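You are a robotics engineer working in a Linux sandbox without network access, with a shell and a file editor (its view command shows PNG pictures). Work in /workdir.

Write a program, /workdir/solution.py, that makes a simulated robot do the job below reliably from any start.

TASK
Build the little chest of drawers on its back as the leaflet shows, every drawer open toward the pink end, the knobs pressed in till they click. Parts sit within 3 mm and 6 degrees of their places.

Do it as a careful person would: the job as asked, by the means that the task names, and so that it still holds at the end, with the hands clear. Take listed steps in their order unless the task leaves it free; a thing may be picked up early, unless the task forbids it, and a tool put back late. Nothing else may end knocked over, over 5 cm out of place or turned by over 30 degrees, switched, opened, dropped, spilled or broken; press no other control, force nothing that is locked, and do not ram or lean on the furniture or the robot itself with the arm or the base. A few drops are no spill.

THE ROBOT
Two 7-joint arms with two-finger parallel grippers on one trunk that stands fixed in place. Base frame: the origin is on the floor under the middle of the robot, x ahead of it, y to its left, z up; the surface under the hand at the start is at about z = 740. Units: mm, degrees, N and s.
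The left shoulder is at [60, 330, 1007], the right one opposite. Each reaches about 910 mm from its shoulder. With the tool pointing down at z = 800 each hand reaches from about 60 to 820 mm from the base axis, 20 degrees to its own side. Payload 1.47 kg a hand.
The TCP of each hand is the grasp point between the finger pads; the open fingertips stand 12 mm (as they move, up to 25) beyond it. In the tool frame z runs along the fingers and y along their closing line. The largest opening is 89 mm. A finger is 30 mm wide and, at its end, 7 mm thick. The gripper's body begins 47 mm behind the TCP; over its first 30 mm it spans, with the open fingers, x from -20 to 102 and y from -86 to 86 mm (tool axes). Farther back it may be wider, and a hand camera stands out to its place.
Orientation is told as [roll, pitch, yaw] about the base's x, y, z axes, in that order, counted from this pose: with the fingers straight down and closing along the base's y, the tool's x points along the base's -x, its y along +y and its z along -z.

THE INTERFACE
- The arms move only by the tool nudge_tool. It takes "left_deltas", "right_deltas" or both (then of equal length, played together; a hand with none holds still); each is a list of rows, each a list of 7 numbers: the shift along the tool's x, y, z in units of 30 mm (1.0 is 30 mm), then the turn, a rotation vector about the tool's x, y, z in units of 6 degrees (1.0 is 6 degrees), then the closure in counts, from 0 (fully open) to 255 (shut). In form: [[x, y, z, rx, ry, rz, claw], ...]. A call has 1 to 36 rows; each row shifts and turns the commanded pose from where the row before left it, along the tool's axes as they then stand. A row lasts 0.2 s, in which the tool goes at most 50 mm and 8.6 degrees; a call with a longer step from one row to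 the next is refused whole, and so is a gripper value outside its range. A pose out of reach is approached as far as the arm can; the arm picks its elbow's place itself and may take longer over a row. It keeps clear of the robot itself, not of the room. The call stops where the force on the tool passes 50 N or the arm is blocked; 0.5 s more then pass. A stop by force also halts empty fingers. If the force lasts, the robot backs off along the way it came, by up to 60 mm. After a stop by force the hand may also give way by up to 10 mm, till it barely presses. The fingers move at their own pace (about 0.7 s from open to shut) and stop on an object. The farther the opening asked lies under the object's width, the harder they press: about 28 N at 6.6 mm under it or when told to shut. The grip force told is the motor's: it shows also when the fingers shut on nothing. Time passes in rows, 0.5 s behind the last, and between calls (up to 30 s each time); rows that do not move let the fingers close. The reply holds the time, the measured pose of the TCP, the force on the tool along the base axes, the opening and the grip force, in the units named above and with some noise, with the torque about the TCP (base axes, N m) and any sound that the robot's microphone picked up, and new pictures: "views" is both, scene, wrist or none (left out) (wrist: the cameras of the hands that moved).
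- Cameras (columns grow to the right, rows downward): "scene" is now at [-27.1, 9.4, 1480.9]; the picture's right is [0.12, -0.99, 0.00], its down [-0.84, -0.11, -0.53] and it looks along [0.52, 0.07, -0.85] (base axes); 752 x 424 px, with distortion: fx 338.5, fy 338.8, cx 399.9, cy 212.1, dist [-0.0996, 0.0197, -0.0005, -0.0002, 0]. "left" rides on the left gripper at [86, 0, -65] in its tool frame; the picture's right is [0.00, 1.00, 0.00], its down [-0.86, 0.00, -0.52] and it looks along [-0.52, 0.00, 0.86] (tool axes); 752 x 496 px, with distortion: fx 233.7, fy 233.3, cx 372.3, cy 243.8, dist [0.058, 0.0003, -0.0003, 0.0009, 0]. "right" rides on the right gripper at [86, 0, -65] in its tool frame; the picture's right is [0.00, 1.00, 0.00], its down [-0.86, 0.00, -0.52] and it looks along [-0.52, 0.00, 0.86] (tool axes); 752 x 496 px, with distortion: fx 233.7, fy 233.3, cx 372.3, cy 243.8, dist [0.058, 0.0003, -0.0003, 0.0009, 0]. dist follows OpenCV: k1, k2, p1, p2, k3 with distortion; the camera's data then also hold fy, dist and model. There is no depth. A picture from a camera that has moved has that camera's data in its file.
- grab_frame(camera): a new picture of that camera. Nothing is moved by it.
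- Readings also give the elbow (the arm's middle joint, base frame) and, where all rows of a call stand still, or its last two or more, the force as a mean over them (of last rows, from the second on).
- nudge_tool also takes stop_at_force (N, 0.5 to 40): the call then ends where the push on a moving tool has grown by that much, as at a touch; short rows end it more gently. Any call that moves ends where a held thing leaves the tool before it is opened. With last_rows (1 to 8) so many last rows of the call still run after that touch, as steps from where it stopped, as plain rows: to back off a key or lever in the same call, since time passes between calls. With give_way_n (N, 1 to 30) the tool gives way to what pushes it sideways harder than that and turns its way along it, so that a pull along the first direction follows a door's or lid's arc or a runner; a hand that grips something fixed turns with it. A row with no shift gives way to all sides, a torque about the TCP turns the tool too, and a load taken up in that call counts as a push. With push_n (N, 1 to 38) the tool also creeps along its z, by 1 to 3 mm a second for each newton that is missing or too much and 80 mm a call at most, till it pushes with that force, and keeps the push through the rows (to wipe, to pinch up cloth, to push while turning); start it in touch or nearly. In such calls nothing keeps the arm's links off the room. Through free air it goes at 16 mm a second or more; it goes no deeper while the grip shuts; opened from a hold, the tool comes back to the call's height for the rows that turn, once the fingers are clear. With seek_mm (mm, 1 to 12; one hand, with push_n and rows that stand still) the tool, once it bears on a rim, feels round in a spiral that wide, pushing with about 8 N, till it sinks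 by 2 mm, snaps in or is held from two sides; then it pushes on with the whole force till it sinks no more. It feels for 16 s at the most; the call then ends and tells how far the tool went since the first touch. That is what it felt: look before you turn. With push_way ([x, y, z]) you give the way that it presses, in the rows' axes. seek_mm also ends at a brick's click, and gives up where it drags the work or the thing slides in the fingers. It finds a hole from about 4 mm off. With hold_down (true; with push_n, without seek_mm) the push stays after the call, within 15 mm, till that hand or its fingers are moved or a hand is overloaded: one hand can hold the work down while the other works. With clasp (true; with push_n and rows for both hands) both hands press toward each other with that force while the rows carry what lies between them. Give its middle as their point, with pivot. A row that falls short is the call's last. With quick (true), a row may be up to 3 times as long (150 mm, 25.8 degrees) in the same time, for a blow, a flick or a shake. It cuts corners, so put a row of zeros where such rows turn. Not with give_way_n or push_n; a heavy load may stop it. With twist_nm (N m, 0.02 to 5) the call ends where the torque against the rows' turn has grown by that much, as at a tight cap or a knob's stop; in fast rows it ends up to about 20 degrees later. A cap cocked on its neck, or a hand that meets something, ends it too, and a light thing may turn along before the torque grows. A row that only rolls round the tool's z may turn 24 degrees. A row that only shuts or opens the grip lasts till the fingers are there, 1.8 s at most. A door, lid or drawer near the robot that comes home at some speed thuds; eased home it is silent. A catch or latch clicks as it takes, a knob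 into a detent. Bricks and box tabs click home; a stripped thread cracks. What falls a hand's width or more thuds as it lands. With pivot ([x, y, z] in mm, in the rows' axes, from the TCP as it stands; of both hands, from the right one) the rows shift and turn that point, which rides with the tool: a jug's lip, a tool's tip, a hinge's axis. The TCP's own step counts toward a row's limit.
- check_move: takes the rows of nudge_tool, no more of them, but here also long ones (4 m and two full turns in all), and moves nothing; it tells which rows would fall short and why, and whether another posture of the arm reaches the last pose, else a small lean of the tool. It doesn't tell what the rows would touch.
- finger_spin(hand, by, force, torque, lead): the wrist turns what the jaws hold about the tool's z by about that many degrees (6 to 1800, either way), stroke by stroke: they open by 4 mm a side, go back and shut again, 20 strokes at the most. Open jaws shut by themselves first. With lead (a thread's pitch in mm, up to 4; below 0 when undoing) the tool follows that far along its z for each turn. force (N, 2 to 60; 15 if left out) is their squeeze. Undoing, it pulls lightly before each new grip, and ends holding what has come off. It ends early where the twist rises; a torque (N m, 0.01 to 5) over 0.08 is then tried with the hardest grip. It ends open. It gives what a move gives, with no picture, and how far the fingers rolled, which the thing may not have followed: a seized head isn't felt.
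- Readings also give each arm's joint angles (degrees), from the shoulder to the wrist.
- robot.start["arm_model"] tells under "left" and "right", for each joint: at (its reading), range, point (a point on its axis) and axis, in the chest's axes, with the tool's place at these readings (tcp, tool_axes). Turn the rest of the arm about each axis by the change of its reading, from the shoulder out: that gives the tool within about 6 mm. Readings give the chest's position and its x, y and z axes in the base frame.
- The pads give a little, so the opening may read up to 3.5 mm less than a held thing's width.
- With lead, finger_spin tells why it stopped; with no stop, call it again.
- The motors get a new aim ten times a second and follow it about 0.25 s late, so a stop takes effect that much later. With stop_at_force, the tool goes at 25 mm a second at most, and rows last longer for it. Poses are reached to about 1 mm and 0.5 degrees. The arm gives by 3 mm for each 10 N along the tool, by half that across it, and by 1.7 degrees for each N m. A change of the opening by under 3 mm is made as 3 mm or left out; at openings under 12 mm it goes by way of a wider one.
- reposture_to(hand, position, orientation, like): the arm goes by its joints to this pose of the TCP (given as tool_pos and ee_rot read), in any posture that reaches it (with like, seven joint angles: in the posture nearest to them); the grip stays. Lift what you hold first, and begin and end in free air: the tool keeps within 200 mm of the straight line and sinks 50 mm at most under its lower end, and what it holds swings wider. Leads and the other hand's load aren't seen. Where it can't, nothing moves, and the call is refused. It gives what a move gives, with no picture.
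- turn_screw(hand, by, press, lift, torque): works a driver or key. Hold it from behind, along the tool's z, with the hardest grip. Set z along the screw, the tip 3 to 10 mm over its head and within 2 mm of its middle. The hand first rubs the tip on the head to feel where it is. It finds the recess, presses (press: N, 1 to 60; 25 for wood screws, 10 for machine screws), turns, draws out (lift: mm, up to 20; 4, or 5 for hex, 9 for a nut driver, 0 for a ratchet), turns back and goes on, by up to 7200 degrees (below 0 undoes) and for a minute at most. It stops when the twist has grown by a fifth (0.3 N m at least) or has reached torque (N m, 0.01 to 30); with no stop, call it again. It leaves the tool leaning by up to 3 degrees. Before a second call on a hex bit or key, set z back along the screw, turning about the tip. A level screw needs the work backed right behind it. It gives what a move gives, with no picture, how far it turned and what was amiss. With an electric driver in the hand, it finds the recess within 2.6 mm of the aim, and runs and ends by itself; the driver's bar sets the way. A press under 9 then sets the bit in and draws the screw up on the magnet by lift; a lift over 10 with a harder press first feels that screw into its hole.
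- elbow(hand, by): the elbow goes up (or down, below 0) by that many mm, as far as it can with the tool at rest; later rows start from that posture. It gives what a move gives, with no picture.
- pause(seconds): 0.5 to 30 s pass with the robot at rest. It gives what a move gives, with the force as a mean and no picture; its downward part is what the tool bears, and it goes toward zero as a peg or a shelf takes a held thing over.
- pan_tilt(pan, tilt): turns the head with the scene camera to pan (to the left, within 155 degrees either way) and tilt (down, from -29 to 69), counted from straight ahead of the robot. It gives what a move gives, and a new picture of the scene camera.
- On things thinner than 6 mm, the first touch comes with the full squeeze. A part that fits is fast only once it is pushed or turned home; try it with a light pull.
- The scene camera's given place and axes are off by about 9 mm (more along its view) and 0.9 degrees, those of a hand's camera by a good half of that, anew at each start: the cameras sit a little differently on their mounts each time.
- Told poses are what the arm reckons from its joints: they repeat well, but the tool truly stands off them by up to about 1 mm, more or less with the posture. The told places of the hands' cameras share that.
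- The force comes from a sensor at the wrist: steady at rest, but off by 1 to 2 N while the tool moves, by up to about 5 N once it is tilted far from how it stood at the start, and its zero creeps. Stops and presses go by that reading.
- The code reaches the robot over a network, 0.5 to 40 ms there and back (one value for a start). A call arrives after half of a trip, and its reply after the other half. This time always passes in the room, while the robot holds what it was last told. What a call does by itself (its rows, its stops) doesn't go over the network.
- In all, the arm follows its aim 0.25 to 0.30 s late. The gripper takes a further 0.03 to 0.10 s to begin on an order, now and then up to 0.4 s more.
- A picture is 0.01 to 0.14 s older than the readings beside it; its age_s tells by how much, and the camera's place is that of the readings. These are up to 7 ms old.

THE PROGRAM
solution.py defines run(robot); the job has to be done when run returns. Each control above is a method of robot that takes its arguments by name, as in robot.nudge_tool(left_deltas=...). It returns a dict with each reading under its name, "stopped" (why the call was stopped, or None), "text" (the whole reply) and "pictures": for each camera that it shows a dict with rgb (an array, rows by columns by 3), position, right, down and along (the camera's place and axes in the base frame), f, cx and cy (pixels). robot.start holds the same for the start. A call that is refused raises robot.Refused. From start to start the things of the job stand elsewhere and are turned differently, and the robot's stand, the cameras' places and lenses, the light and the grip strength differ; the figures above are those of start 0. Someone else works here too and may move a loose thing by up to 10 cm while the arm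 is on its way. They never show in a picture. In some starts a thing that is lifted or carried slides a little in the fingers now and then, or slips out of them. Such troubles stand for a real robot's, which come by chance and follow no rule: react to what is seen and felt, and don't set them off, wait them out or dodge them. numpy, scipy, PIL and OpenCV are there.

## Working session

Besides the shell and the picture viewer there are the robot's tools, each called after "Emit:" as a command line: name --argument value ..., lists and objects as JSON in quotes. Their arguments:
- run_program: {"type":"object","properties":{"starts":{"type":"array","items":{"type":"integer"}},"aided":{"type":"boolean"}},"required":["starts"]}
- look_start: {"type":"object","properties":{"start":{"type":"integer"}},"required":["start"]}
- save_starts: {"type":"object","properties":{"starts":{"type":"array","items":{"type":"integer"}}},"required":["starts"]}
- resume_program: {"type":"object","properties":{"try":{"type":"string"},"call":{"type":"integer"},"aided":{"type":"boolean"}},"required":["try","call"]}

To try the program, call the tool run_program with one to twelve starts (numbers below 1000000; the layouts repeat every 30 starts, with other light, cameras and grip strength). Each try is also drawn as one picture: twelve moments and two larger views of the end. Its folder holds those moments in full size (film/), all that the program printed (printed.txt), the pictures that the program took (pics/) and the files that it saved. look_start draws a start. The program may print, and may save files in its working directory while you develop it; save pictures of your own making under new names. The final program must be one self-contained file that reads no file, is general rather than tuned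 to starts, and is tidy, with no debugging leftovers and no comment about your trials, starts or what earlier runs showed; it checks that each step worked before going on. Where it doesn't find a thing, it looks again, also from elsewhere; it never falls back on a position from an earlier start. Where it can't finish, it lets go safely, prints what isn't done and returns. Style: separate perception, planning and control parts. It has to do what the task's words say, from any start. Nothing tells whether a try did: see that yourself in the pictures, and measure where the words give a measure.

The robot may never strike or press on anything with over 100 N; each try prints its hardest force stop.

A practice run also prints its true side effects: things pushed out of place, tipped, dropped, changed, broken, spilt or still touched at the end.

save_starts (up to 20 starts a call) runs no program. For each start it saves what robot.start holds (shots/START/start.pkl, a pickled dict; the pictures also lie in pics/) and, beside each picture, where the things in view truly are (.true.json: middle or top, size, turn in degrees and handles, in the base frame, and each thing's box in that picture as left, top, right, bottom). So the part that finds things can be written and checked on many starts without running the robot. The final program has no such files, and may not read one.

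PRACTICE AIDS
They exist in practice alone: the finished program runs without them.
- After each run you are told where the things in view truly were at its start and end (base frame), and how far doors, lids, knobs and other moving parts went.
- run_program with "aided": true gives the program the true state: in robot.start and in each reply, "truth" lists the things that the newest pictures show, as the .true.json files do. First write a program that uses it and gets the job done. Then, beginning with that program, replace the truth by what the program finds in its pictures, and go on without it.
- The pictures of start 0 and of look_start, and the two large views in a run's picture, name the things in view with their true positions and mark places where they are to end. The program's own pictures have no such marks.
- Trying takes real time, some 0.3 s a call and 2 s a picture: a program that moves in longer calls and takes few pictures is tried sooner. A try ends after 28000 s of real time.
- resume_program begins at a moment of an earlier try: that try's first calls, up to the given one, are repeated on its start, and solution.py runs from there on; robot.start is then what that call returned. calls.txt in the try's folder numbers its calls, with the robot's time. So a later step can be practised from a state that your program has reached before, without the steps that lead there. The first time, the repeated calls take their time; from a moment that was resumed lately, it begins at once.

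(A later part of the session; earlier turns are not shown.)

View /workdir/v/a.png

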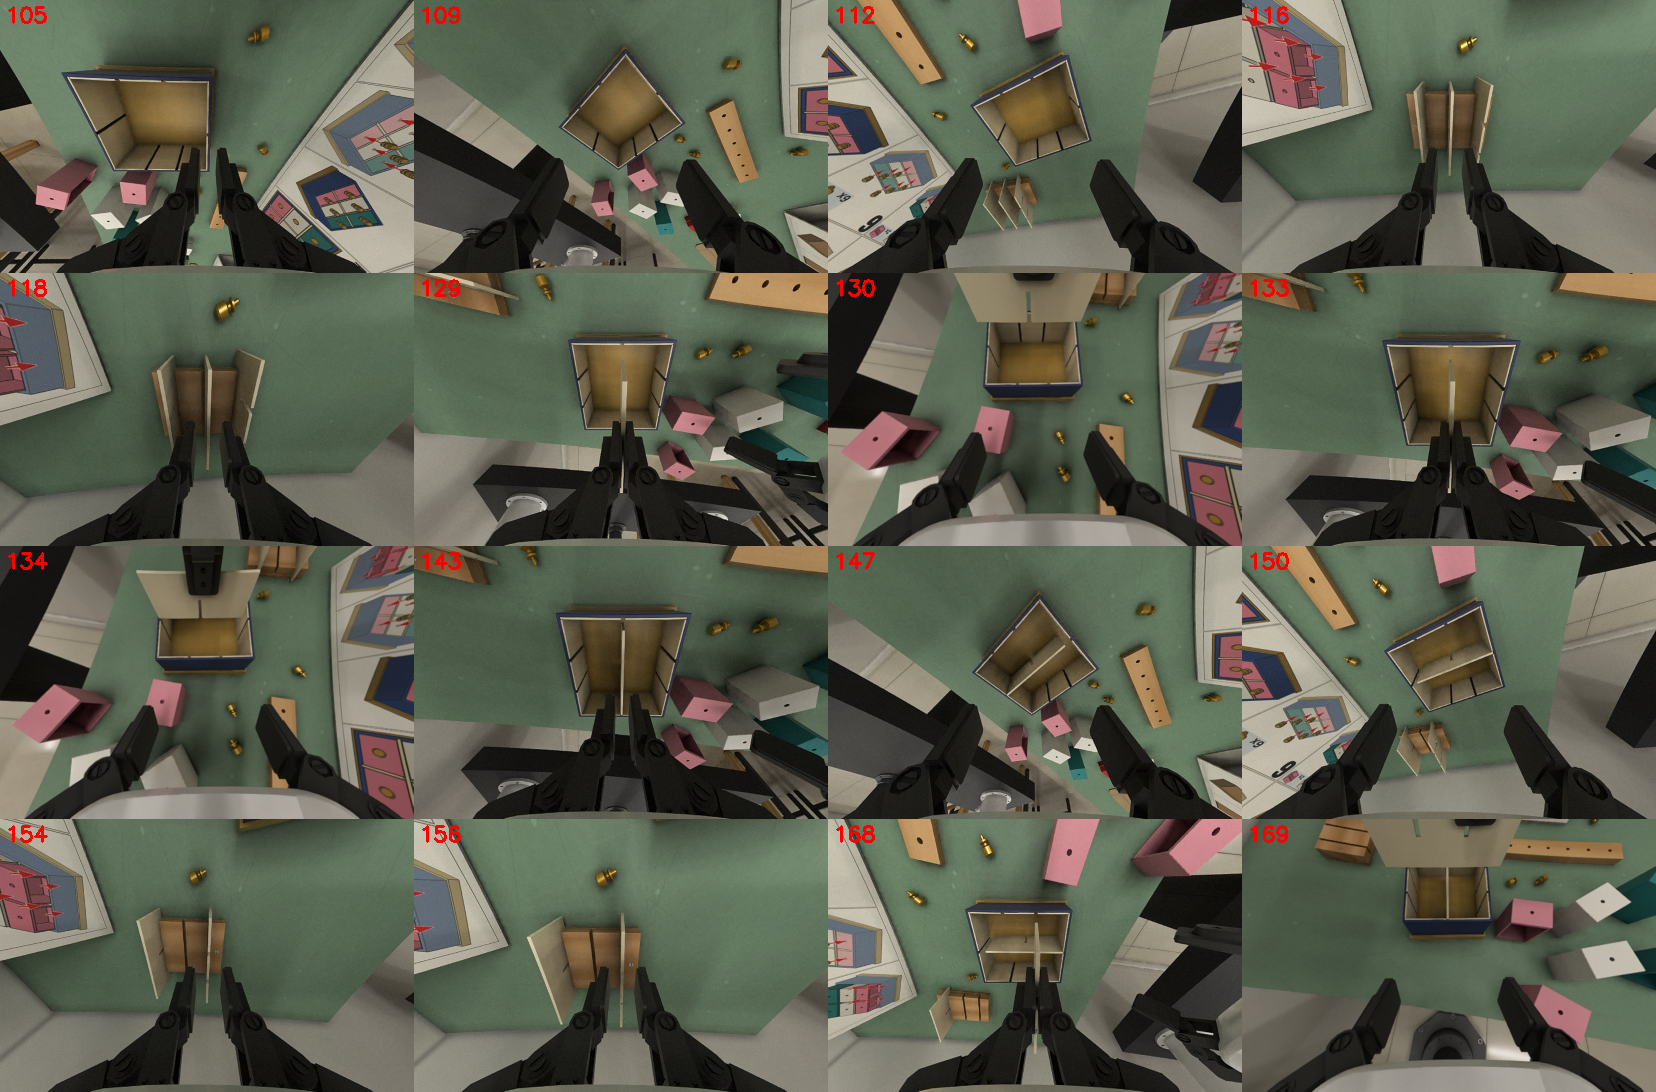

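```bash
cd /workdir && cat src/45_tracking.py
```

```text
# ======================================================================================
# Perception: keeping track of the parts
# ======================================================================================


def spun(frame, shape, axis):
    """The pose turned half round one of its own axes, about the shape's middle."""
    return frame @ pose(shape.middle) @ turn(*(180 * np.eye(3)[axis])) @ pose(-shape.middle)


def face_unevenness(pictures, frame, side, screens):
    """How unevenly lit a drawer's big face is in its best view: an open side is uneven. None without such a view."""
    grid = np.stack(np.meshgrid(np.arange(-22, 23, 2.0), [19.0 * side], np.arange(8, 53, 2.0)), -1).reshape(-1, 3)
    points, middle = apply(frame, grid), apply(frame, grid.mean(0))
    sizes = [side * frame[:3, 1] @ (p.eye - middle) * p.focal[0] / ((p.eye - middle) ** 2).sum() for p in pictures]
    for k in np.argsort(sizes)[::-1]:
        if sizes[k] > 0.13 and pictures[k].shows(points, screens).all():
            light = np.log(sample(pictures[k].smooth, pictures[k].project(points)).sum(1) + 6)
            light = cv2.blur(light.reshape(23, 23), (3, 3)).ravel()
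            plane = np.c_[np.ones(len(grid)), grid[:, ::2]]
            return float(np.std(light - plane @ np.linalg.lstsq(plane, light, rcond=None)[0]))
    return None


def shows_hole(pictures, frame, screens):
    """Whether the drawer's face that should have the hole has it; None if no picture is good enough to tell."""
    angles = np.arange(8) * math.pi / 4
    ring = np.c_[np.cos(angles), np.sin(angles), np.zeros(8)]
    spots = np.array([(x, y, DEPTH) for x in (-1.5, 0, 1.5) for y in (-1.5, 0, 1.5)])
    face = apply(frame, DEPTH * UP)
    sizes = [frame[:3, 2] @ (p.eye - face) * p.focal[0] / ((p.eye - face) ** 2).sum() * p.shows(face[None], screens)[0]
             for p in pictures]
    if max(sizes, default=0) < 0.3:
        return None
    picture = pictures[int(np.argmax(sizes))]

    def light(points):
        return sample(picture.smooth, picture.project(apply(frame, points))).sum(-1)

    dark = bool((light(spots) / light(spots[:, None] + 6 * ring).min(1)).min() < 0.9)
    return dark if dark or max(sizes) > 0.55 else None


def slot_contrast(pictures, kind, frame, screens):
    """How much a divider's slots stand out from its face where that pose has them, at best; None without a view."""
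    (places, (low, high)), contrasts = SLOTS[kind], []
    for picture, place in itertools.product(pictures, places):
        eye = apply(inverse(frame), picture.eye) - (place, 0, (low + high) / 2)
        grid = np.meshgrid(place + np.arange(-8, 8.1), [1.5 * np.sign(eye[1])], np.arange(low + 4, high - 3, 2))
        points = apply(frame, np.stack(grid, -1)[0])
        seen = picture.shows(points.reshape(-1, 3), screens).reshape(points.shape[:2]).all(0)
        if abs(eye[1]) * picture.focal[0] / (eye @ eye) > 0.35 and seen.sum() > 5:
            light = np.log(sample(picture.smooth, picture.project(points[:, seen])) + 6)
            left, middle, right = light[:-12], light[6:-6], light[12:]
            excess = np.linalg.norm(middle - np.clip(middle, np.minimum(left, right), np.maximum(left, right)), axis=2)
            contrasts.append(np.median(excess, 1).max())
    return max(contrasts, default=None)


def rim_poses(seat):
    """How the sleeve may rest on the back's rim: all round, with one wall, or with two."""
    rim = ENTRY["sleeve"]
    leans = [(rim, 0, 0)] + [(rim, 8, yaw) if yaw % 90 else (rim / 2, 5.7, yaw) for yaw in range(0, 360, 45)]
    return [raised(seat, height) @ turn(z=yaw) @ turn(x=lean) @ turn(z=-yaw) for height, lean, yaw in leans]


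def sagging_fit(pictures, thing, pivot, screens):
    """Fits a sleeve that has slid toward the fingertips and sags there. Also gives how well the edges agree."""
    fits = []
    for drop, sag in itertools.product((0, 7, 14, 21), (0, -2, 2, -4, 4, -6, 6)):
        start = pivot @ shift(z=drop) @ turn(x=sag) @ inverse(pivot) @ thing.pose
        start = search_pose(pictures, thing.shape, start, pivot, {0: (8, 1), 2: (3, 1), 4: (12, 1)}, screens)
        fits.append(fit_pose(pictures, thing.shape, start, pivot, (2, 1, 2, 2, 2, 0.3), screens))
        if fits[-1][1] > 0.85:
            break
    return max(fits, key=lambda fit: fit[1])


class Tracker:
    """Keeps the world's things in line with the pictures."""

    def __init__(self, world):
        self.world = world

    def _mates(self, thing):
        """The things that move with this one."""
        return [thing] if thing.place is None else self.world.chest

    def _screens(self, thing, frame):
        """What may hide a thing that has this pose."""
        middle, screens = apply(frame, thing.shape.middle), Boxes()
        for mate in self._mates(thing):
            if mate is not thing:
                screens += mate.shape.boxes.moved(frame @ inverse(thing.pose) @ mate.pose)
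        above = middle[2] - 3 if thing.kind == "knob" else -math.inf
        return (screens + self.world.solids(self._mates(thing), near=middle, above=above)).grown(-0.2)

    def _fit(self, thing, frame, pictures, wide=1.0):
        """Slides and turns a pose, at its height, to where the pictures show the thing. Also how well they agree."""
        shape, screens = thing.shape, self._screens(thing, frame)
        views = nearest_views(pictures, apply(frame, shape.middle), 4, 0.7 * shape.half[1])
        if thing.kind == "knob":
            def match(start, reach, yaws, cell):
                yaws = yaws if abs(frame[2, 2]) < 0.5 else [0]
                return match_silhouette(views[:3], shape, paints_of("knob"), start, reach, yaws, screens, cell)

            alike, turned = (match(frame, 6 * wide, yaws, 0.6) for yaws in (range(-24, 25, 12), range(36, 325, 12)))
            return match(turned[0] if turned[1] > alike[1] + 0.06 else alike[0], 2, range(-10, 11, 2), 0.3)
        swing = wide * min(5.0, 170 / np.linalg.norm(shape.half))
        ranges = {0: (3 * wide, 0.75 * wide), 1: (3 * wide, 0.75 * wide), 5: (swing, swing / 4)}
        if thing.kind in DIVIDERS and frame[2, 2] > 0.99:
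            pivot, spread = frame, (3, 3, 0.01, 2, 0, 3)
        else:
            pivot, spread = pose(apply(frame, shape.middle)), (3, 3, 0.01, 0, 0, 3)
        return fit_pose(views, shape, search_pose(views, shape, frame, pivot, ranges, screens), pivot, spread, screens)

    def _fit_freely(self, thing, frame, witnesses):
        """Refines a pose in all six ways. Also gives how well edges and paint agree with it."""
        pictures, shape, screens = [w.picture for w in witnesses], thing.shape, self._screens(thing, frame)
        if thing.kind == "knob":
            return self._fit(thing, frame, pictures)
        frame, merit = fit_pose(pictures, shape, self._turned_right(thing, frame, pictures),
                                pose(apply(frame, shape.middle)), [3] * 6, screens)
        paint, seen = np.sum([w.paint_at(apply(frame, shape.core)) for w in witnesses], (0, 2))
        return levelled(frame, shape), merit * paint / max(seen, 0.4 * len(shape.core))

    def _turned_right(self, thing, frame, pictures):
        """Of the poses with the same silhouette, the one that the details show; in doubt, the nearest to the last."""
        shape, screens = thing.shape, self.world.solids([thing], coarse=True).grown(2)
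        options = [frame, spun(frame, shape, 2)]
        options += [spun(option, shape, 1) for option in options]

        def merit(option):
            nearness = -gap(option, thing.pose)[1] / 1000
            if thing.kind == "drawer":
                mouth, bottom = (face_unevenness(pictures, option, side, screens) for side in (-1, 1))
                holes = [shows_hole(pictures, end, screens) for end in (option, spun(option, shape, 1))]
                votes = [0 if u is None else np.clip((u - 0.065) / 0.03, -1, 1) for u in (mouth, bottom)]
                votes += [0 if h is None else 2 * h - 1 for h in holes]
                return np.dot(votes, (1, -1, 1, -1)) + nearness
            if thing.kind in DIVIDERS:
                contrast = slot_contrast(pictures, thing.kind, option, self._screens(thing, option).grown(1))
                return 5 * max((contrast or 0) - 0.07, 0) + nearness
            return option[2, 2] + nearness

        return frame if thing.kind == "knob" else max(options, key=merit)

    def _moved(self, thing, frame):
        """Takes over a new pose; what is built together moves together."""
        motion = frame @ inverse(thing.pose)
        if gap(frame, thing.pose)[0] > 8:
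            thing.missed = []
        for part in self._mates(thing):
            part.pose, part.lost = rigid(motion @ part.pose), False

    def _looks(self, thing):
        """The shape and the paints by which a thing's silhouette is known."""
        if thing.place is None or thing.kind == "back":
            return thing.shape, paints_of(thing.kind, thing.colour)
        return Shape(thing.shape.hull, []), ["blue", "board", "gold"] + list(ROWS)

    def in_view(self, thing, picture):
        """Whether nothing hides the place where the thing should be."""
        return sample(picture.open_pixels(self._screens(thing, thing.pose)), picture.project(thing.skin)).mean() > 0.85

    def upside_down(self, divider, picture):
        """Whether a divider's slots show on its other edge; or, if it has given trouble, are missing on theirs."""
        own, other = (slot_contrast([picture], divider.kind, frame, self._screens(divider, frame).grown(1))
                      for frame in (divider.pose, spun(divider.pose, divider.shape, 1)))
        if other is None:
            return own is not None and own < 0.06 and divider.troubles > 0
        return other > 0.12 + (own or 0)

    def follow(self, thing, pictures):
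        """Refines the pose of a thing that should be about where it was. Tells whether it is there."""
        frame, merit = self._fit(thing, thing.pose, pictures)
        if merit < 0.75 and thing.kind != "knob":
            views = nearest_views(pictures, thing.middle, 3)
            rough, score = match_silhouette(views, *self._looks(thing), thing.pose, 14,
                                            np.arange(-12, 13, 3), self.world.solids(self._mates(thing)).grown(1.5))
            if score > 0.2:
                frame, merit = max((frame, merit), self._fit(thing, rough, pictures), key=lambda fit: fit[1])
        if merit < (0.3 if thing.kind == "knob" else 0.42):
            return False
        lying = thing.kind in DIVIDERS and abs(frame[2, 2]) < 0.8
        self._moved(thing, self._turned_right(thing, frame, pictures) if thing.kind == "drawer" or lying else frame)
        return True

    def candidates(self, thing, pictures, rests=None, tries=4):
        """Rough poses of a lost thing as it may rest on the table, as (score, pose), the best first."""
        if thing.place is not None:
            rests = [(shift(z=TABLE + thing.place[2, 3]), 180)]
        found = search(pictures, *self._looks(thing), rests or RESTS[thing.kind], self.world, self._mates(thing), tries)
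        others = self.world.solids(self._mates(thing), coarse=True)
        return [(score, frame) for score, frame in found
                if score > 0.15 and others.distance(apply(frame, [thing.shape.middle]))[0] > 0]

    def seek(self, thing, pictures, rests=None):
        """Searches the whole table for a lost thing. Tells whether it was found."""
        fits = [(score, *self._fit(thing, frame, pictures, 1.4))
                for score, frame in self.candidates(thing, pictures, rests)[:4]]
        fits = [fit for fit in fits if fit[2] > (0.3 if thing.kind == "knob" or fit[0] > 0.7 else 0.45)]
        if fits:
            frame = max(fits, key=lambda fit: fit[2] * math.sqrt(fit[0]))[1]
            self._moved(thing, self._turned_right(thing, frame, pictures) if thing.place is None else
                        min(frame, spun(frame, thing.shape, 2), key=lambda option: gap(option, thing.pose)[1]))
        return bool(fits)

    def seek_anyhow(self, thing, pictures, near, reach):
        """Searches round a place for a loose part, however it lies. Tells whether it was found."""
        known = self.world.solids([thing]).grown(-0.3)
        witnesses = [Witness(p, paints_of(thing.kind, thing.colour), known) for p in pictures]
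        frames = knob_poses(witnesses, near, reach) if thing.kind == "knob" else \
            tumbled_poses(witnesses, thing.shape, near, reach)
        seats = {tuple(place[:2, 3]): self.world.seat(place) for place in self.world.places_for(thing)}
        slots = [self.world.rack.pose @ shift(0, k * RACK_PITCH, RACK_FLOOR) for k in (-1, 0, 1)]
        frames += [frame for frame in [*seats.values(), *(slots if thing.kind in DIVIDERS else ()), thing.pose]
                   if np.linalg.norm((frame[:3, 3] - near)[:2]) < reach]
        frames += [self._fit(thing, frame, pictures, 1.4)[0]
                   for _, frame in self.candidates(thing, pictures, tries=2)[:2]]
        for seat in seats.values() if thing.kind == "sleeve" else ():
            frames += [self._fit(thing, frame, pictures, 2.5)[0] for frame in rim_poses(seat)]
        frame, merit = max((self._fit_freely(thing, frame, witnesses) for frame in frames), key=lambda fit: fit[1],
                           default=(None, 0))
        if merit > 0.4:
            self._moved(thing, frame)
        return merit > 0.4

    def seek_in_rack(self, dividers, pictures):
        """Finds these dividers side by side in their rack. Tells whether all of them were found."""
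        others, best = self.world.solids(dividers).grown(1.5), (0.45 * len(dividers), None)
        for spot in rack_spots(pictures, self.world, others):
            boards = top_edges(nearest_views(pictures, spot, 3), spot, others, len(dividers) + 2)
            for order in itertools.permutations(boards, len(dividers)):
                scores, frames = zip(*(board[thing.kind] for board, thing in zip(order, dividers)))
                if all(side_by_side(*pair) for pair in itertools.combinations(frames, 2)):
                    best = max(best, (sum(scores), frames), key=lambda option: option[0])
            if best[0] > 0.6 * len(dividers):
                break
        for thing, frame in zip(dividers, best[1] or ()):
            self._moved(thing, frame)
        found = best[1] is not None and all([self.follow(thing, pictures) for thing in dividers])
        if found and len(dividers) == 3:
            middle = np.mean([thing.middle for thing in dividers], 0)
            self._moved(self.world.rack, flat_pose(*middle[:2], TABLE, yaw_of(dividers[0].pose)))
        return found

    def glimpse(self, thing, pictures):
        """Places a standing thing roughly, by its silhouette alone."""
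        for score, frame in self.candidates(thing, pictures, [UPRIGHT], 3)[:1]:
            if score > 0.3:
                self._moved(thing, frame)

    def follow_chest(self, pictures):
        """Refines the chest's pose, and then where the dividers stand in their play. Tells whether it is there."""
        if not self.follow(self.world.base, pictures):
            return False
        for part in self.world.chest:
            if part.kind in DIVIDERS:
                screens, seat = self.world.solids([part], near=part.middle).grown(-0.2), self.world.seat(part.place)
                part.pose = fit_pose(pictures, part.shape, seat, seat, (0, 0.3, 0, 0, 0, 0.25), screens)[0]
        return True

    def align(self, picture):
        """Turns a picture's camera so that it shows the chest where it is known to be: the arms disagree a little."""
        base = self.world.base
        screens, eye = self._screens(base, base.pose), picture.frame
        start = search_pose([picture], base.shape, base.pose, eye, {3: (1.2, 0.2), 4: (1.2, 0.2)}, screens)
        frame, merit = fit_pose([picture], base.shape, start, eye, (0.7, 0.7, 0.7, 1, 1, 0.3), screens, base.pose)
        if merit > 0.5:
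            picture.told = base.pose @ inverse(frame) @ picture.told

    def opening_for(self, thing, place, picture):
        """The seat of a part, moved to the middle of the opening that it has to go through."""
        seat = self.world.seat(place)
        if thing.kind == "knob":
            top = seat[:3, 3] - KNOB_COLLAR * UP
            drawer = min((t for t in self.world.chest if t.kind == "drawer"),
                         key=lambda t: np.linalg.norm(t.middle - top))
            pixel = find_hole(picture, top, 3)
            if pixel is not None and picture.shows(top[None], thing.shape.boxes.grown(2).moved(thing.pose))[0]:
                drawer.pose = pose(picture.on_level(pixel, top[2])[0] - apply(drawer.pose, DEPTH * UP)) @ drawer.pose
            return pose(apply(drawer.pose, (DEPTH + KNOB_COLLAR) * UP), seat[:3, :3])
        if thing.kind == "drawer":
            for part in self.world.chest:
                home = self.world.seat(part.place)
                if part.kind in DIVIDERS and abs(apply(inverse(home), seat[:3, 3])[1]) < 35:
                    offset = apply(inverse(part.pose), seat[:3, 3])[1] - apply(inverse(home), seat[:3, 3])[1]
                    seat = pose(-offset / 2 * home[:3, 1]) @ seat
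            seat = seat @ shift(x=math.copysign(0.2, place[0, 3]))
        return seat

    def height_over_seat(self, thing, pictures):
        """Fits a part that has been let go in the chest. Gives how high it stands; None if it isn't seen there."""
        seat = self.world.seat(thing.place)
        if thing.kind == "knob":
            others = self.world.solids([thing], above=seat[2, 3])
            scores = [match_silhouette([picture], thing.shape, paints_of("knob"), seat, 3, [0], others, 0.5)[1]
                      for picture in pictures]
            return 0.0 if max(scores) > 0.2 else None
        screens, fits = self.world.solids([thing], near=thing.middle).grown(-0.2), []
        for height in (0, 4, 8, 12, 16, 20):
            fits.append(fit_pose(pictures, thing.shape, raised(seat, height), seat, (0.4, 0.4, 30, 0.1, 0.1, 0.5),
                                 screens))
            if fits[-1][1] > 0.7:
                break
        frame, merit = max(fits, key=lambda fit: fit[1])
        return frame[2, 3] - seat[2, 3] if merit > 0.35 else None

    def on_rim(self, sleeve, pictures):
        """Whether the pictures show the sleeve resting on the back's rim rather than in the back."""
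        seated, screens = self._fit(sleeve, sleeve.pose, pictures)[1], self._screens(sleeve, sleeve.pose)
        starts = [self._fit(sleeve, frame, pictures, 2.5)[0] for frame in rim_poses(sleeve.pose)]
        frame, merit = max((fit_pose(pictures, sleeve.shape, start, pose(sleeve.middle), [3] * 6, screens)
                            for start in starts), key=lambda fit: fit[1])
        return merit > seated + 0.08 and frame[2, 3] > sleeve.pose[2, 3] + 3.5

    def held_pose(self, thing, pictures, opening):
        """Where a held thing truly is, as it may have slid or swung between the pads; where it was, if that is unclear.

        The first picture is the holding hand's, which sees a board that it pinches only edge-on."""
        if thing.kind == "knob":
            fits = [match_silhouette(pictures, thing.shape, paints_of("knob"), thing.pose, reach, [0], Boxes(), 0.25)
                    for reach in (2.5, 7)]
            frame, score = fits[bool(fits[1][1] > fits[0][1] + 0.1)]
            sharper, merit = centred_on_top(pictures[0], frame) if frame[2, 2] > 0.9 else (None, 0)
            return sharper if merit > 0.5 else frame if score > 0.45 else thing.pose
        screens, watched = self.world.solids([thing], near=thing.middle).grown(-0.2), len(pictures) > 1
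        pivot, free = pictures[0].tool @ shift(z=fingertip(opening) - 9), (2, 1, 2, 0.4, 2, 0.3)
        start = search_pose(pictures, thing.shape, thing.pose, pivot, {0: (1.5, 0.5), 1: (1.5, 0.5)}, screens)
        frame, merit = fit_pose(pictures, thing.shape, start, pivot, free if watched else (1, 1, 0.2, 0.4, 0.6, 0.3),
                                screens, thing.pose)
        if watched or merit < 0.7 and (thing.kind not in DIVIDERS or opening > 10):
            sliding, settling = {0: (9, 1), 2: (15, 1), 4: (16, 1)}, {0: (3, 1), 2: (6, 1), 3: (2, 1)}
            starts = [search_pose(pictures[-1:], thing.shape, frame, pivot, sliding, screens)]
            if watched:     # a board that has slid to the fingertips may hang askew
                rolled = search_pose(pictures[:1], thing.shape, starts[0], pivot, {1: (2, 0.5), 3: (12, 1)}, screens)
                starts.append(search_pose(pictures, thing.shape, rolled, pivot, settling, screens))
            for start in starts:
                other = fit_pose(pictures, thing.shape, start, pivot, free, screens)
                if other[1] > merit + (0.03 if watched else 0.12):
                    frame, merit = other
        if thing.kind == "sleeve" and merit < 0.75:
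            other = sagging_fit(pictures, thing, pivot, screens)
            frame, merit = other if other[1] > merit + 0.08 else (frame, merit)
        return frame if merit > 0.3 else thing.pose
```

```bash
cd /workdir && cat src/40_parts.py | sed -n 95,213p; cat src/80_job.py
```

```text
    kit = np.mean([t.middle for t in world.things if t.kind in ("back", "sleeve")], 0)
    spots = likely_spots(pictures, SHAPES["sleeve"], ["board"], IN_RACK[0], world, others, 4)
    return sorted(spots, key=lambda spot: np.linalg.norm(spot - kit))


def side_by_side(first, second):
    """Whether two boards with these poses stand as they would in the rack."""
    offset = inverse(first) @ second
    along, apart = np.abs(offset[:2, 3])
    return abs(wrap(yaw_of(offset), 180)) < 7 and along < 25 and min(abs(apart - k * RACK_PITCH) for k in (1, 2)) < 8


def top_edges(pictures, spot, others, count, reach=120):
    """Boards that stand in the rack near a spot, found by their bright top edges, the plainest first.

    Each is given as its score and pose under each kind's name; the kinds differ in length and notches."""
    points = Grid.around(spot, reach, 1.0).at(TABLE + RACK_FLOOR + DEPTH)
    layers = []
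    for picture in pictures:
        paint, seen = picture.witness(points, ["board", "white"], picture.open_pixels(others))
        light = np.log(sample(picture.smooth, picture.project(points)).sum(2) + 6)
        sharpness = picture.focal[0] / np.linalg.norm(picture.eye - points[reach, reach])
        layers.append((np.dstack([light, cv2.dilate(paint, np.ones((5, 5))), seen]).astype(np.float32), sharpness ** 2))
    if not layers:
        return []
    line = np.c_[np.arange(-70, 71), np.zeros(141), np.full(141, DEPTH - 1)]
    kernels = {kind: np.float32(SHAPES[kind].boxes.distance(line) < 0)[:, None] / 118 for kind in DIVIDERS}
    yaws = np.arange(0, 180, 2.0)
    scores = {kind: np.zeros(yaws.shape + points.shape[:2], np.float32) for kind in DIVIDERS}
    for k, yaw in enumerate(yaws):
        total, weight = 0, 0.05
        for layer, trust in layers:
            turned = cv2.warpAffine(layer, cv2.getRotationMatrix2D((reach, reach), -yaw, 1), layer.shape[:2])
            light, paint, seen = np.moveaxis(turned, 2, 0)
            rise = light - np.maximum(np.roll(light, 4, 1), np.roll(light, -4, 1))
            total, weight = total + trust * seen * (2 * np.clip(rise / 0.1, 0, 1) * paint - 1), weight + trust * seen
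        for kind, kernel in kernels.items():
            scores[kind][k] = cv2.filter2D(np.float32(total / weight), -1, kernel, borderType=cv2.BORDER_CONSTANT)
    offsets, layouts = points - points[reach, reach], [flat_pose(*spot[:2], TABLE + RACK_FLOOR, yaw) for yaw in yaws]
    merit, found = np.maximum(*scores.values()), []
    while len(found) < count and merit.max() > 0:
        k, i, j = np.unravel_index(merit.argmax(), merit.shape)
        first = max(i - 10, 0)
        rows = {kind: first + maps[k, first:i + 11, j].argmax() for kind, maps in scores.items()}
        found.append({kind: (scores[kind][k, row, j], layouts[k] @ pose(offsets[row, j]))
                      for kind, row in rows.items()})
        for layer, layout in zip(merit, layouts):
            along, aside, _ = np.abs(apply(inverse(layouts[k] @ pose(offsets[i, j])) @ layout, offsets)).T
            layer[((along < 100) & (aside < 15)).T] = 0
    return found


def find_hole(picture, place, reach):
    """The pixel of a drawer's hole on the level of `place`, within reach of it; None if it isn't plain to see."""
    def patch(centre, radius, cell):
        points = Grid.around(centre, radius, cell).at(place[2])
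        return sample(picture.smooth, picture.project(points)).sum(2) + 1, points

    if not picture.shows(place[None])[0] or unit(picture.eye - place)[2] < 0.35:
        return None
    grey, points = patch(place, reach + 6, 0.5)
    grey = cv2.GaussianBlur(grey, (0, 0), 2.5)
    around = [np.roll(grey, (round(11 * math.cos(a)), round(11 * math.sin(a))), (0, 1))
              for a in np.arange(12) * math.pi / 6]
    darkness = (grey / np.min(around, 0))[12:-12, 12:-12]
    if darkness.min() > 0.85:
        return None
    centre = points[12:-12, 12:-12].reshape(-1, 3)[darkness.argmin()]
    for _ in range(3):
        grey, points = patch(centre, 5.5, 0.25)
        radii = np.linalg.norm(points - centre, axis=2)
        face = np.median(grey[(radii > 4.3) & (radii < 5.5)])
        weights = np.clip((face - grey) / max(face - np.median(grey[radii < 2]), 1) * 1.5 - 0.25, 0, 1) * (radii < 4.3)
        if weights.sum() < 40:
            return None
        centre = np.average(points.reshape(-1, 3), 0, weights.ravel())
    return picture.project(centre) if picture.shows(centre[None])[0] else None


def centred_on_top(picture, frame):
    """An upright knob's pose, slid level until its evenly lit top fits the picture. Also how well it fits, up to 1."""
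    top = apply(frame, KNOB_TOP * UP)
    points = Grid.around(top, 11, 0.2).at(top[2])
    radii, radius = np.linalg.norm(points - top, axis=2), KNOB_PROFILE[0, 1]
    light = np.log(sample(picture.smooth, picture.project(points)) + 6)
    alike = np.float32(np.exp(-((light - np.median(light[radii < 3], 0)) ** 2).sum(2) / 0.45 ** 2))
    disc = np.float32(2.0 * (radii < radius) - (radii < radius + 1.5))[17:-17, 17:-17]
    merit = cv2.GaussianBlur(cv2.matchTemplate(alike, disc, cv2.TM_CCORR), (0, 0), 3) / (radii < radius).sum()
    return pose(points[38:-38, 38:-38].reshape(-1, 3)[merit.argmax()] - top) @ frame, merit.max()


def calibrate_on_holes(pictures, drawers):
    """Adjusts the cameras' mounts and the drawers' places until the holes agree in all the pictures."""
    cameras = list(dict.fromkeys(p.camera for p in pictures))
    holes = np.array([apply(d.pose, DEPTH * UP) for d in drawers])
    values = np.zeros(6 * len(cameras) + 2 * len(holes))

    def unpack(v):
        mounts = {camera: twist(v[6 * k:6 * k + 6]) for k, camera in enumerate(cameras)}
        return mounts, holes + np.pad(v[6 * len(cameras):].reshape(-1, 2), ((0, 0), (0, 1)))

    for reach, tolerances in ((15.0, (8, 3, 1.5)), (4.0, (1, 0.5, 0.4))):
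        sightings = [(p, k, find_hole(p, hole, reach)) for p in pictures for k, hole in enumerate(unpack(values)[1])]
        sightings = [s for s in sightings if s[2] is not None]
        if len(sightings) < 4:
            return 0

        def errors(v, sightings=sightings):
            mounts, places = unpack(v)
            return np.concatenate([p.project(places[k], p.told @ mounts[p.camera]) - uv for p, k, uv in sightings])

        for tolerance in tolerances:
            spread = ([5.0] * 3 + [0.6] * 3) * len(cameras) + [20.0] * holes[:, :2].size
            values = minimise(errors, np.full(2 * len(sightings), 10.0), spread, values, tolerance=tolerance)
        for camera, mount in unpack(values)[0].items():
            camera.correction = mount
    for drawer, before, after in zip(drawers, holes, unpack(values)[1]):
        drawer.pose = pose(after - before) @ drawer.pose
    return int((np.abs(errors(values).reshape(-1, 2)).max(1) < 1).sum())

# ======================================================================================
# Control: getting about and looking
# ======================================================================================


class Scout:
    """Takes the hands from place to place and gathers the pictures that keep the world up to date."""

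    def __init__(self, rig, world, motion):
        self.rig, self.world, self.motion, self.tracker = rig, world, motion, Tracker(world)

    def _stride(self, hand, joints, tool=None):
        """One leg of a route. A leg that the robot refuses is gone in two halves."""
        try:
            stopped = hand.reposture(joints, tool)
        except Refused:
            if np.abs(joints - hand.joints).max() < 20:
                raise
            self._stride(hand, (hand.joints + joints) / 2)
            self._stride(hand, joints, tool)
            return
        if stopped:
            raise Failed(f"the {hand.side} arm was stopped on its way: {stopped}")

    def _drive(self, hand, joints, tool=None):
        """Takes the arm by its joints to a posture. Tells whether it found a free way."""
        for attempt in (0, 1, 3, 5):
            route = self.motion.route(hand, joints, attempt)
            if route is not None:
                with contextlib.suppress(Refused):
                    for stop in route:
                        self._stride(hand, stop, tool if stop is route[-1] else None)
                    return True
        return False

    def park(self, hand):
        joints = self.motion.parking[hand]
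        there = np.abs(hand.joints - joints)[3:].max() < 10 and gap(hand.tool, hand.arm.body(joints)[0][0])[0] < 20
        if not there and not self._drive(hand, joints):
            raise Refused(f"the {hand.side} arm has no free way back")

    def travel(self, hand, tool, then=(), alone=True):
        """Brings the tool to a pose, in a posture that leads straight on to the further poses."""
        joints, _ = self.motion.stance(hand, [tool, *then], hand.opening, hand.cargo)
        if joints is None:
            raise Refused(f"the {hand.side} hand can't get there")
        if alone:
            self.park(self.motion.other(hand))
        if not self._drive(hand, joints, tool):
            raise Refused(f"the {hand.side} arm has no free way")

    def view(self, hand, point, yaw, height, slant=0.3):
        """A list with a picture of that point; it is empty if the hand can't get there."""
        tool = self.motion.lookout(hand, point, yaw, height, slant)
        if tool is not None:
            with contextlib.suppress(Refused):
                self.travel(hand, tool)
                if hand.load is None and hand.opening < WIDEST - 3:
                    hand.set_opening(WIDEST)
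                return [hand.look()]
        return []

    def close_views(self, point, yaws, height, slant=0.3):
        """Pictures by the nearer empty hand; the yaws are counted from looking back toward its shoulder."""
        hand = min(self.rig.hands, key=lambda h: (h.load is not None, np.linalg.norm(h.arm.shoulder - point)))
        away = point - hand.arm.shoulder
        ahead = math.degrees(math.atan2(away[1], away[0])) + 180
        return [picture for yaw in yaws for picture in self.view(hand, point, ahead + yaw, height, slant)]

    def watch(self, hand, board):
        """Brings the hand to where it sees the board in the other hand from the side. Tells whether it got there."""
        hand.set_opening(WIDEST)
        for leaning in (True, False):
            joints = self.motion.side_view(hand, board, leaning)
            if joints is not None and self._drive(hand, joints):
                return True
        return False

    def overview(self):
        """Pictures of the whole table: by the head, or else by the hands from high up."""
        for hand in self.rig.hands:
            self.park(hand)
        (left, right), x = self.rig.hands, np.dot(self.world.extent[:2], (0.75, 0.25))
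        views = (left, 370, 90), (left, 170, -90), (right, -100, -90)
        return self.rig.turn_head(5, 54) or [
            picture for hand, y, yaw in views for picture in self.view(hand, np.array([x, y, TABLE]), yaw, 340)]

    def _measure_room(self, pictures, margin):
        self.world.extent, fixtures = measure_room(pictures)
        if self.world.extent is None:
            raise Failed("the table was not seen")
        self.world.fixtures = fixtures.grown(margin)

    def survey(self):
        """Finds the room and the parts, and calibrates the cameras on the drawers."""
        world, tracker, (left, right) = self.world, self.tracker, self.rig.hands
        first = self.rig.first_pictures()
        if measure_room(first)[0] is None:
            first += self.rig.turn_head(30, 54) + self.rig.turn_head(-20, 54)
        self._measure_room(first, 25)
        for hand in self.rig.hands:
            waiting = tool_down(290, hand.arm.shoulder[1] * 0.97, TABLE + 350, math.copysign(90, hand.arm.shoulder[1]))
            joints = self.motion.stance(hand, [waiting])[0]
            self.motion.parking[hand] = hand.joints if joints is None else joints
        scene = self.overview()
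        self._measure_room(first + scene, 25)
        frame_parts, drawers = world.find("back") + world.find("sleeve"), world.find("drawer")
        coloured = [t for t in drawers if t.colour != "white"]
        for thing in frame_parts + coloured:
            tracker.glimpse(thing, scene)

        def middle(things):
            table = np.array([np.mean(world.extent[:2]), 0, TABLE])
            return np.mean([t.middle for t in things if not t.lost] or [table], 0)

        back, sleeve, group = middle(frame_parts[:1]), middle(frame_parts[1:]), middle(coloured)
        rack = (rack_spots(scene, world, world.solids().grown(5)) or [sleeve])[0]
        flank = np.array([world.extent[0] + 150, right.arm.shoulder[1] - 150, TABLE])
        rounds = {left: [((sleeve + rack) / 2, 100, 230), (group + (0, 40, 0), 45, 170), (group + (0, 40, 0), 180, 210),
                         (group + (0, 40, 0), -90, 160), (back, -90, 220)],
                  right: [(flank, -90, 330), (group, -90, 170), (group + (200, 0, 0), -40, 220),
                          (group + (60, 0, 0), 180, 210), (group, 90, 160),
                          ((back + group) / 2 + (150, 0, 0), 130, 220)]}
        pictures = [p for hand, views in rounds.items() for view in views for p in self.view(hand, *view)]
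        for thing in coloured + world.find("strip"):
            tracker.glimpse(thing, pictures)
        calibrate_on_holes(pictures + scene, [t for t in coloured if not t.lost])
        self._measure_room(pictures, 0)
        for thing in coloured + frame_parts + [t for t in drawers if t not in coloured] + world.find("strip"):
            if thing.lost or not tracker.follow(thing, pictures):
                thing.lost = True
                tracker.seek(thing, pictures, [UPRIGHT])
        calibrate_on_holes(pictures + scene, [t for t in drawers if not t.lost])
        tracker.seek_in_rack(world.loose(*DIVIDERS), pictures)
        for thing in world.find("knob"):
            tracker.seek(thing, pictures, RESTS["knob"][:1])
        world.clutter = Clutter(pictures, world)

    def survey_knobs(self):
        """Looks closely at the knobs and at what lies round them."""
        knobs, pictures = [t for t in self.world.loose("knob") if not t.lost], []
        for yaw in (60, -60):
            looked = []
            for knob in sorted(knobs, key=lambda t: t.middle[1] * yaw):
                if all(np.linalg.norm(knob.middle - point) > 90 for point in looked):
                    looked.append(np.mean([t.middle for t in knobs if np.linalg.norm(t.middle - knob.middle) < 120], 0))
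                    pictures += self.close_views(looked[-1], [yaw], 100)
        for knob in knobs:
            knob.lost = not self.tracker.follow(knob, pictures)
        self.world.clutter.add(pictures, self.world)

    def _stations(self, thing):
        """Where to look for a lost thing: where it was last, where the head sees its like, and all over the table."""
        if thing.pose[2, 3] > 0:
            yield thing.middle
        for _, frame in self.tracker.candidates(thing, self.overview(), tries=2)[:2]:
            yield apply(frame, thing.shape.middle)
        x0, _, y0, y1 = self.world.extent
        for y, x in itertools.product(np.linspace(y1 - 130, max(y0, -500) + 100, 4), (x0 + 130, x0 + 380)):
            yield np.array([x, y, TABLE])

    def _found_in(self, thing, pictures, near, reach):
        if thing.place is not None:
            return self.tracker.seek(thing, pictures)
        if thing.kind in DIVIDERS and self.world.rack.lost:
            unseen = [t for t in self.world.loose(*DIVIDERS) if t.lost]
            if self.tracker.seek_in_rack(unseen or [thing], pictures):
                return True
        return self.tracker.seek_anyhow(thing, pictures, near, reach)

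    def look_for(self, thing):
        """Finds a lost thing, and makes sure of it from closer by."""
        for point in self._stations(thing):
            pictures = self.close_views(point, (60, -60, 170), 220, 0.6)
            if len(pictures) > 1 and self._found_in(thing, pictures, point, 190):
                closer = self.close_views(thing.middle, (-100, 80), thing.skin[:, 2].max() - TABLE + 110, 0.5)
                if self._found_in(thing, closer + pictures[:2], thing.middle, 30):
                    for other in self.world.loose(*ENTRY) + [self.world.base]:
                        if other is not thing and not other.lost and np.linalg.norm(other.middle - thing.middle) < 170:
                            self.tracker.follow(other, closer + pictures)
                    return
            thing.lost = True
        thing.troubles += 2
        raise Failed(f"the {thing} was not found")
```

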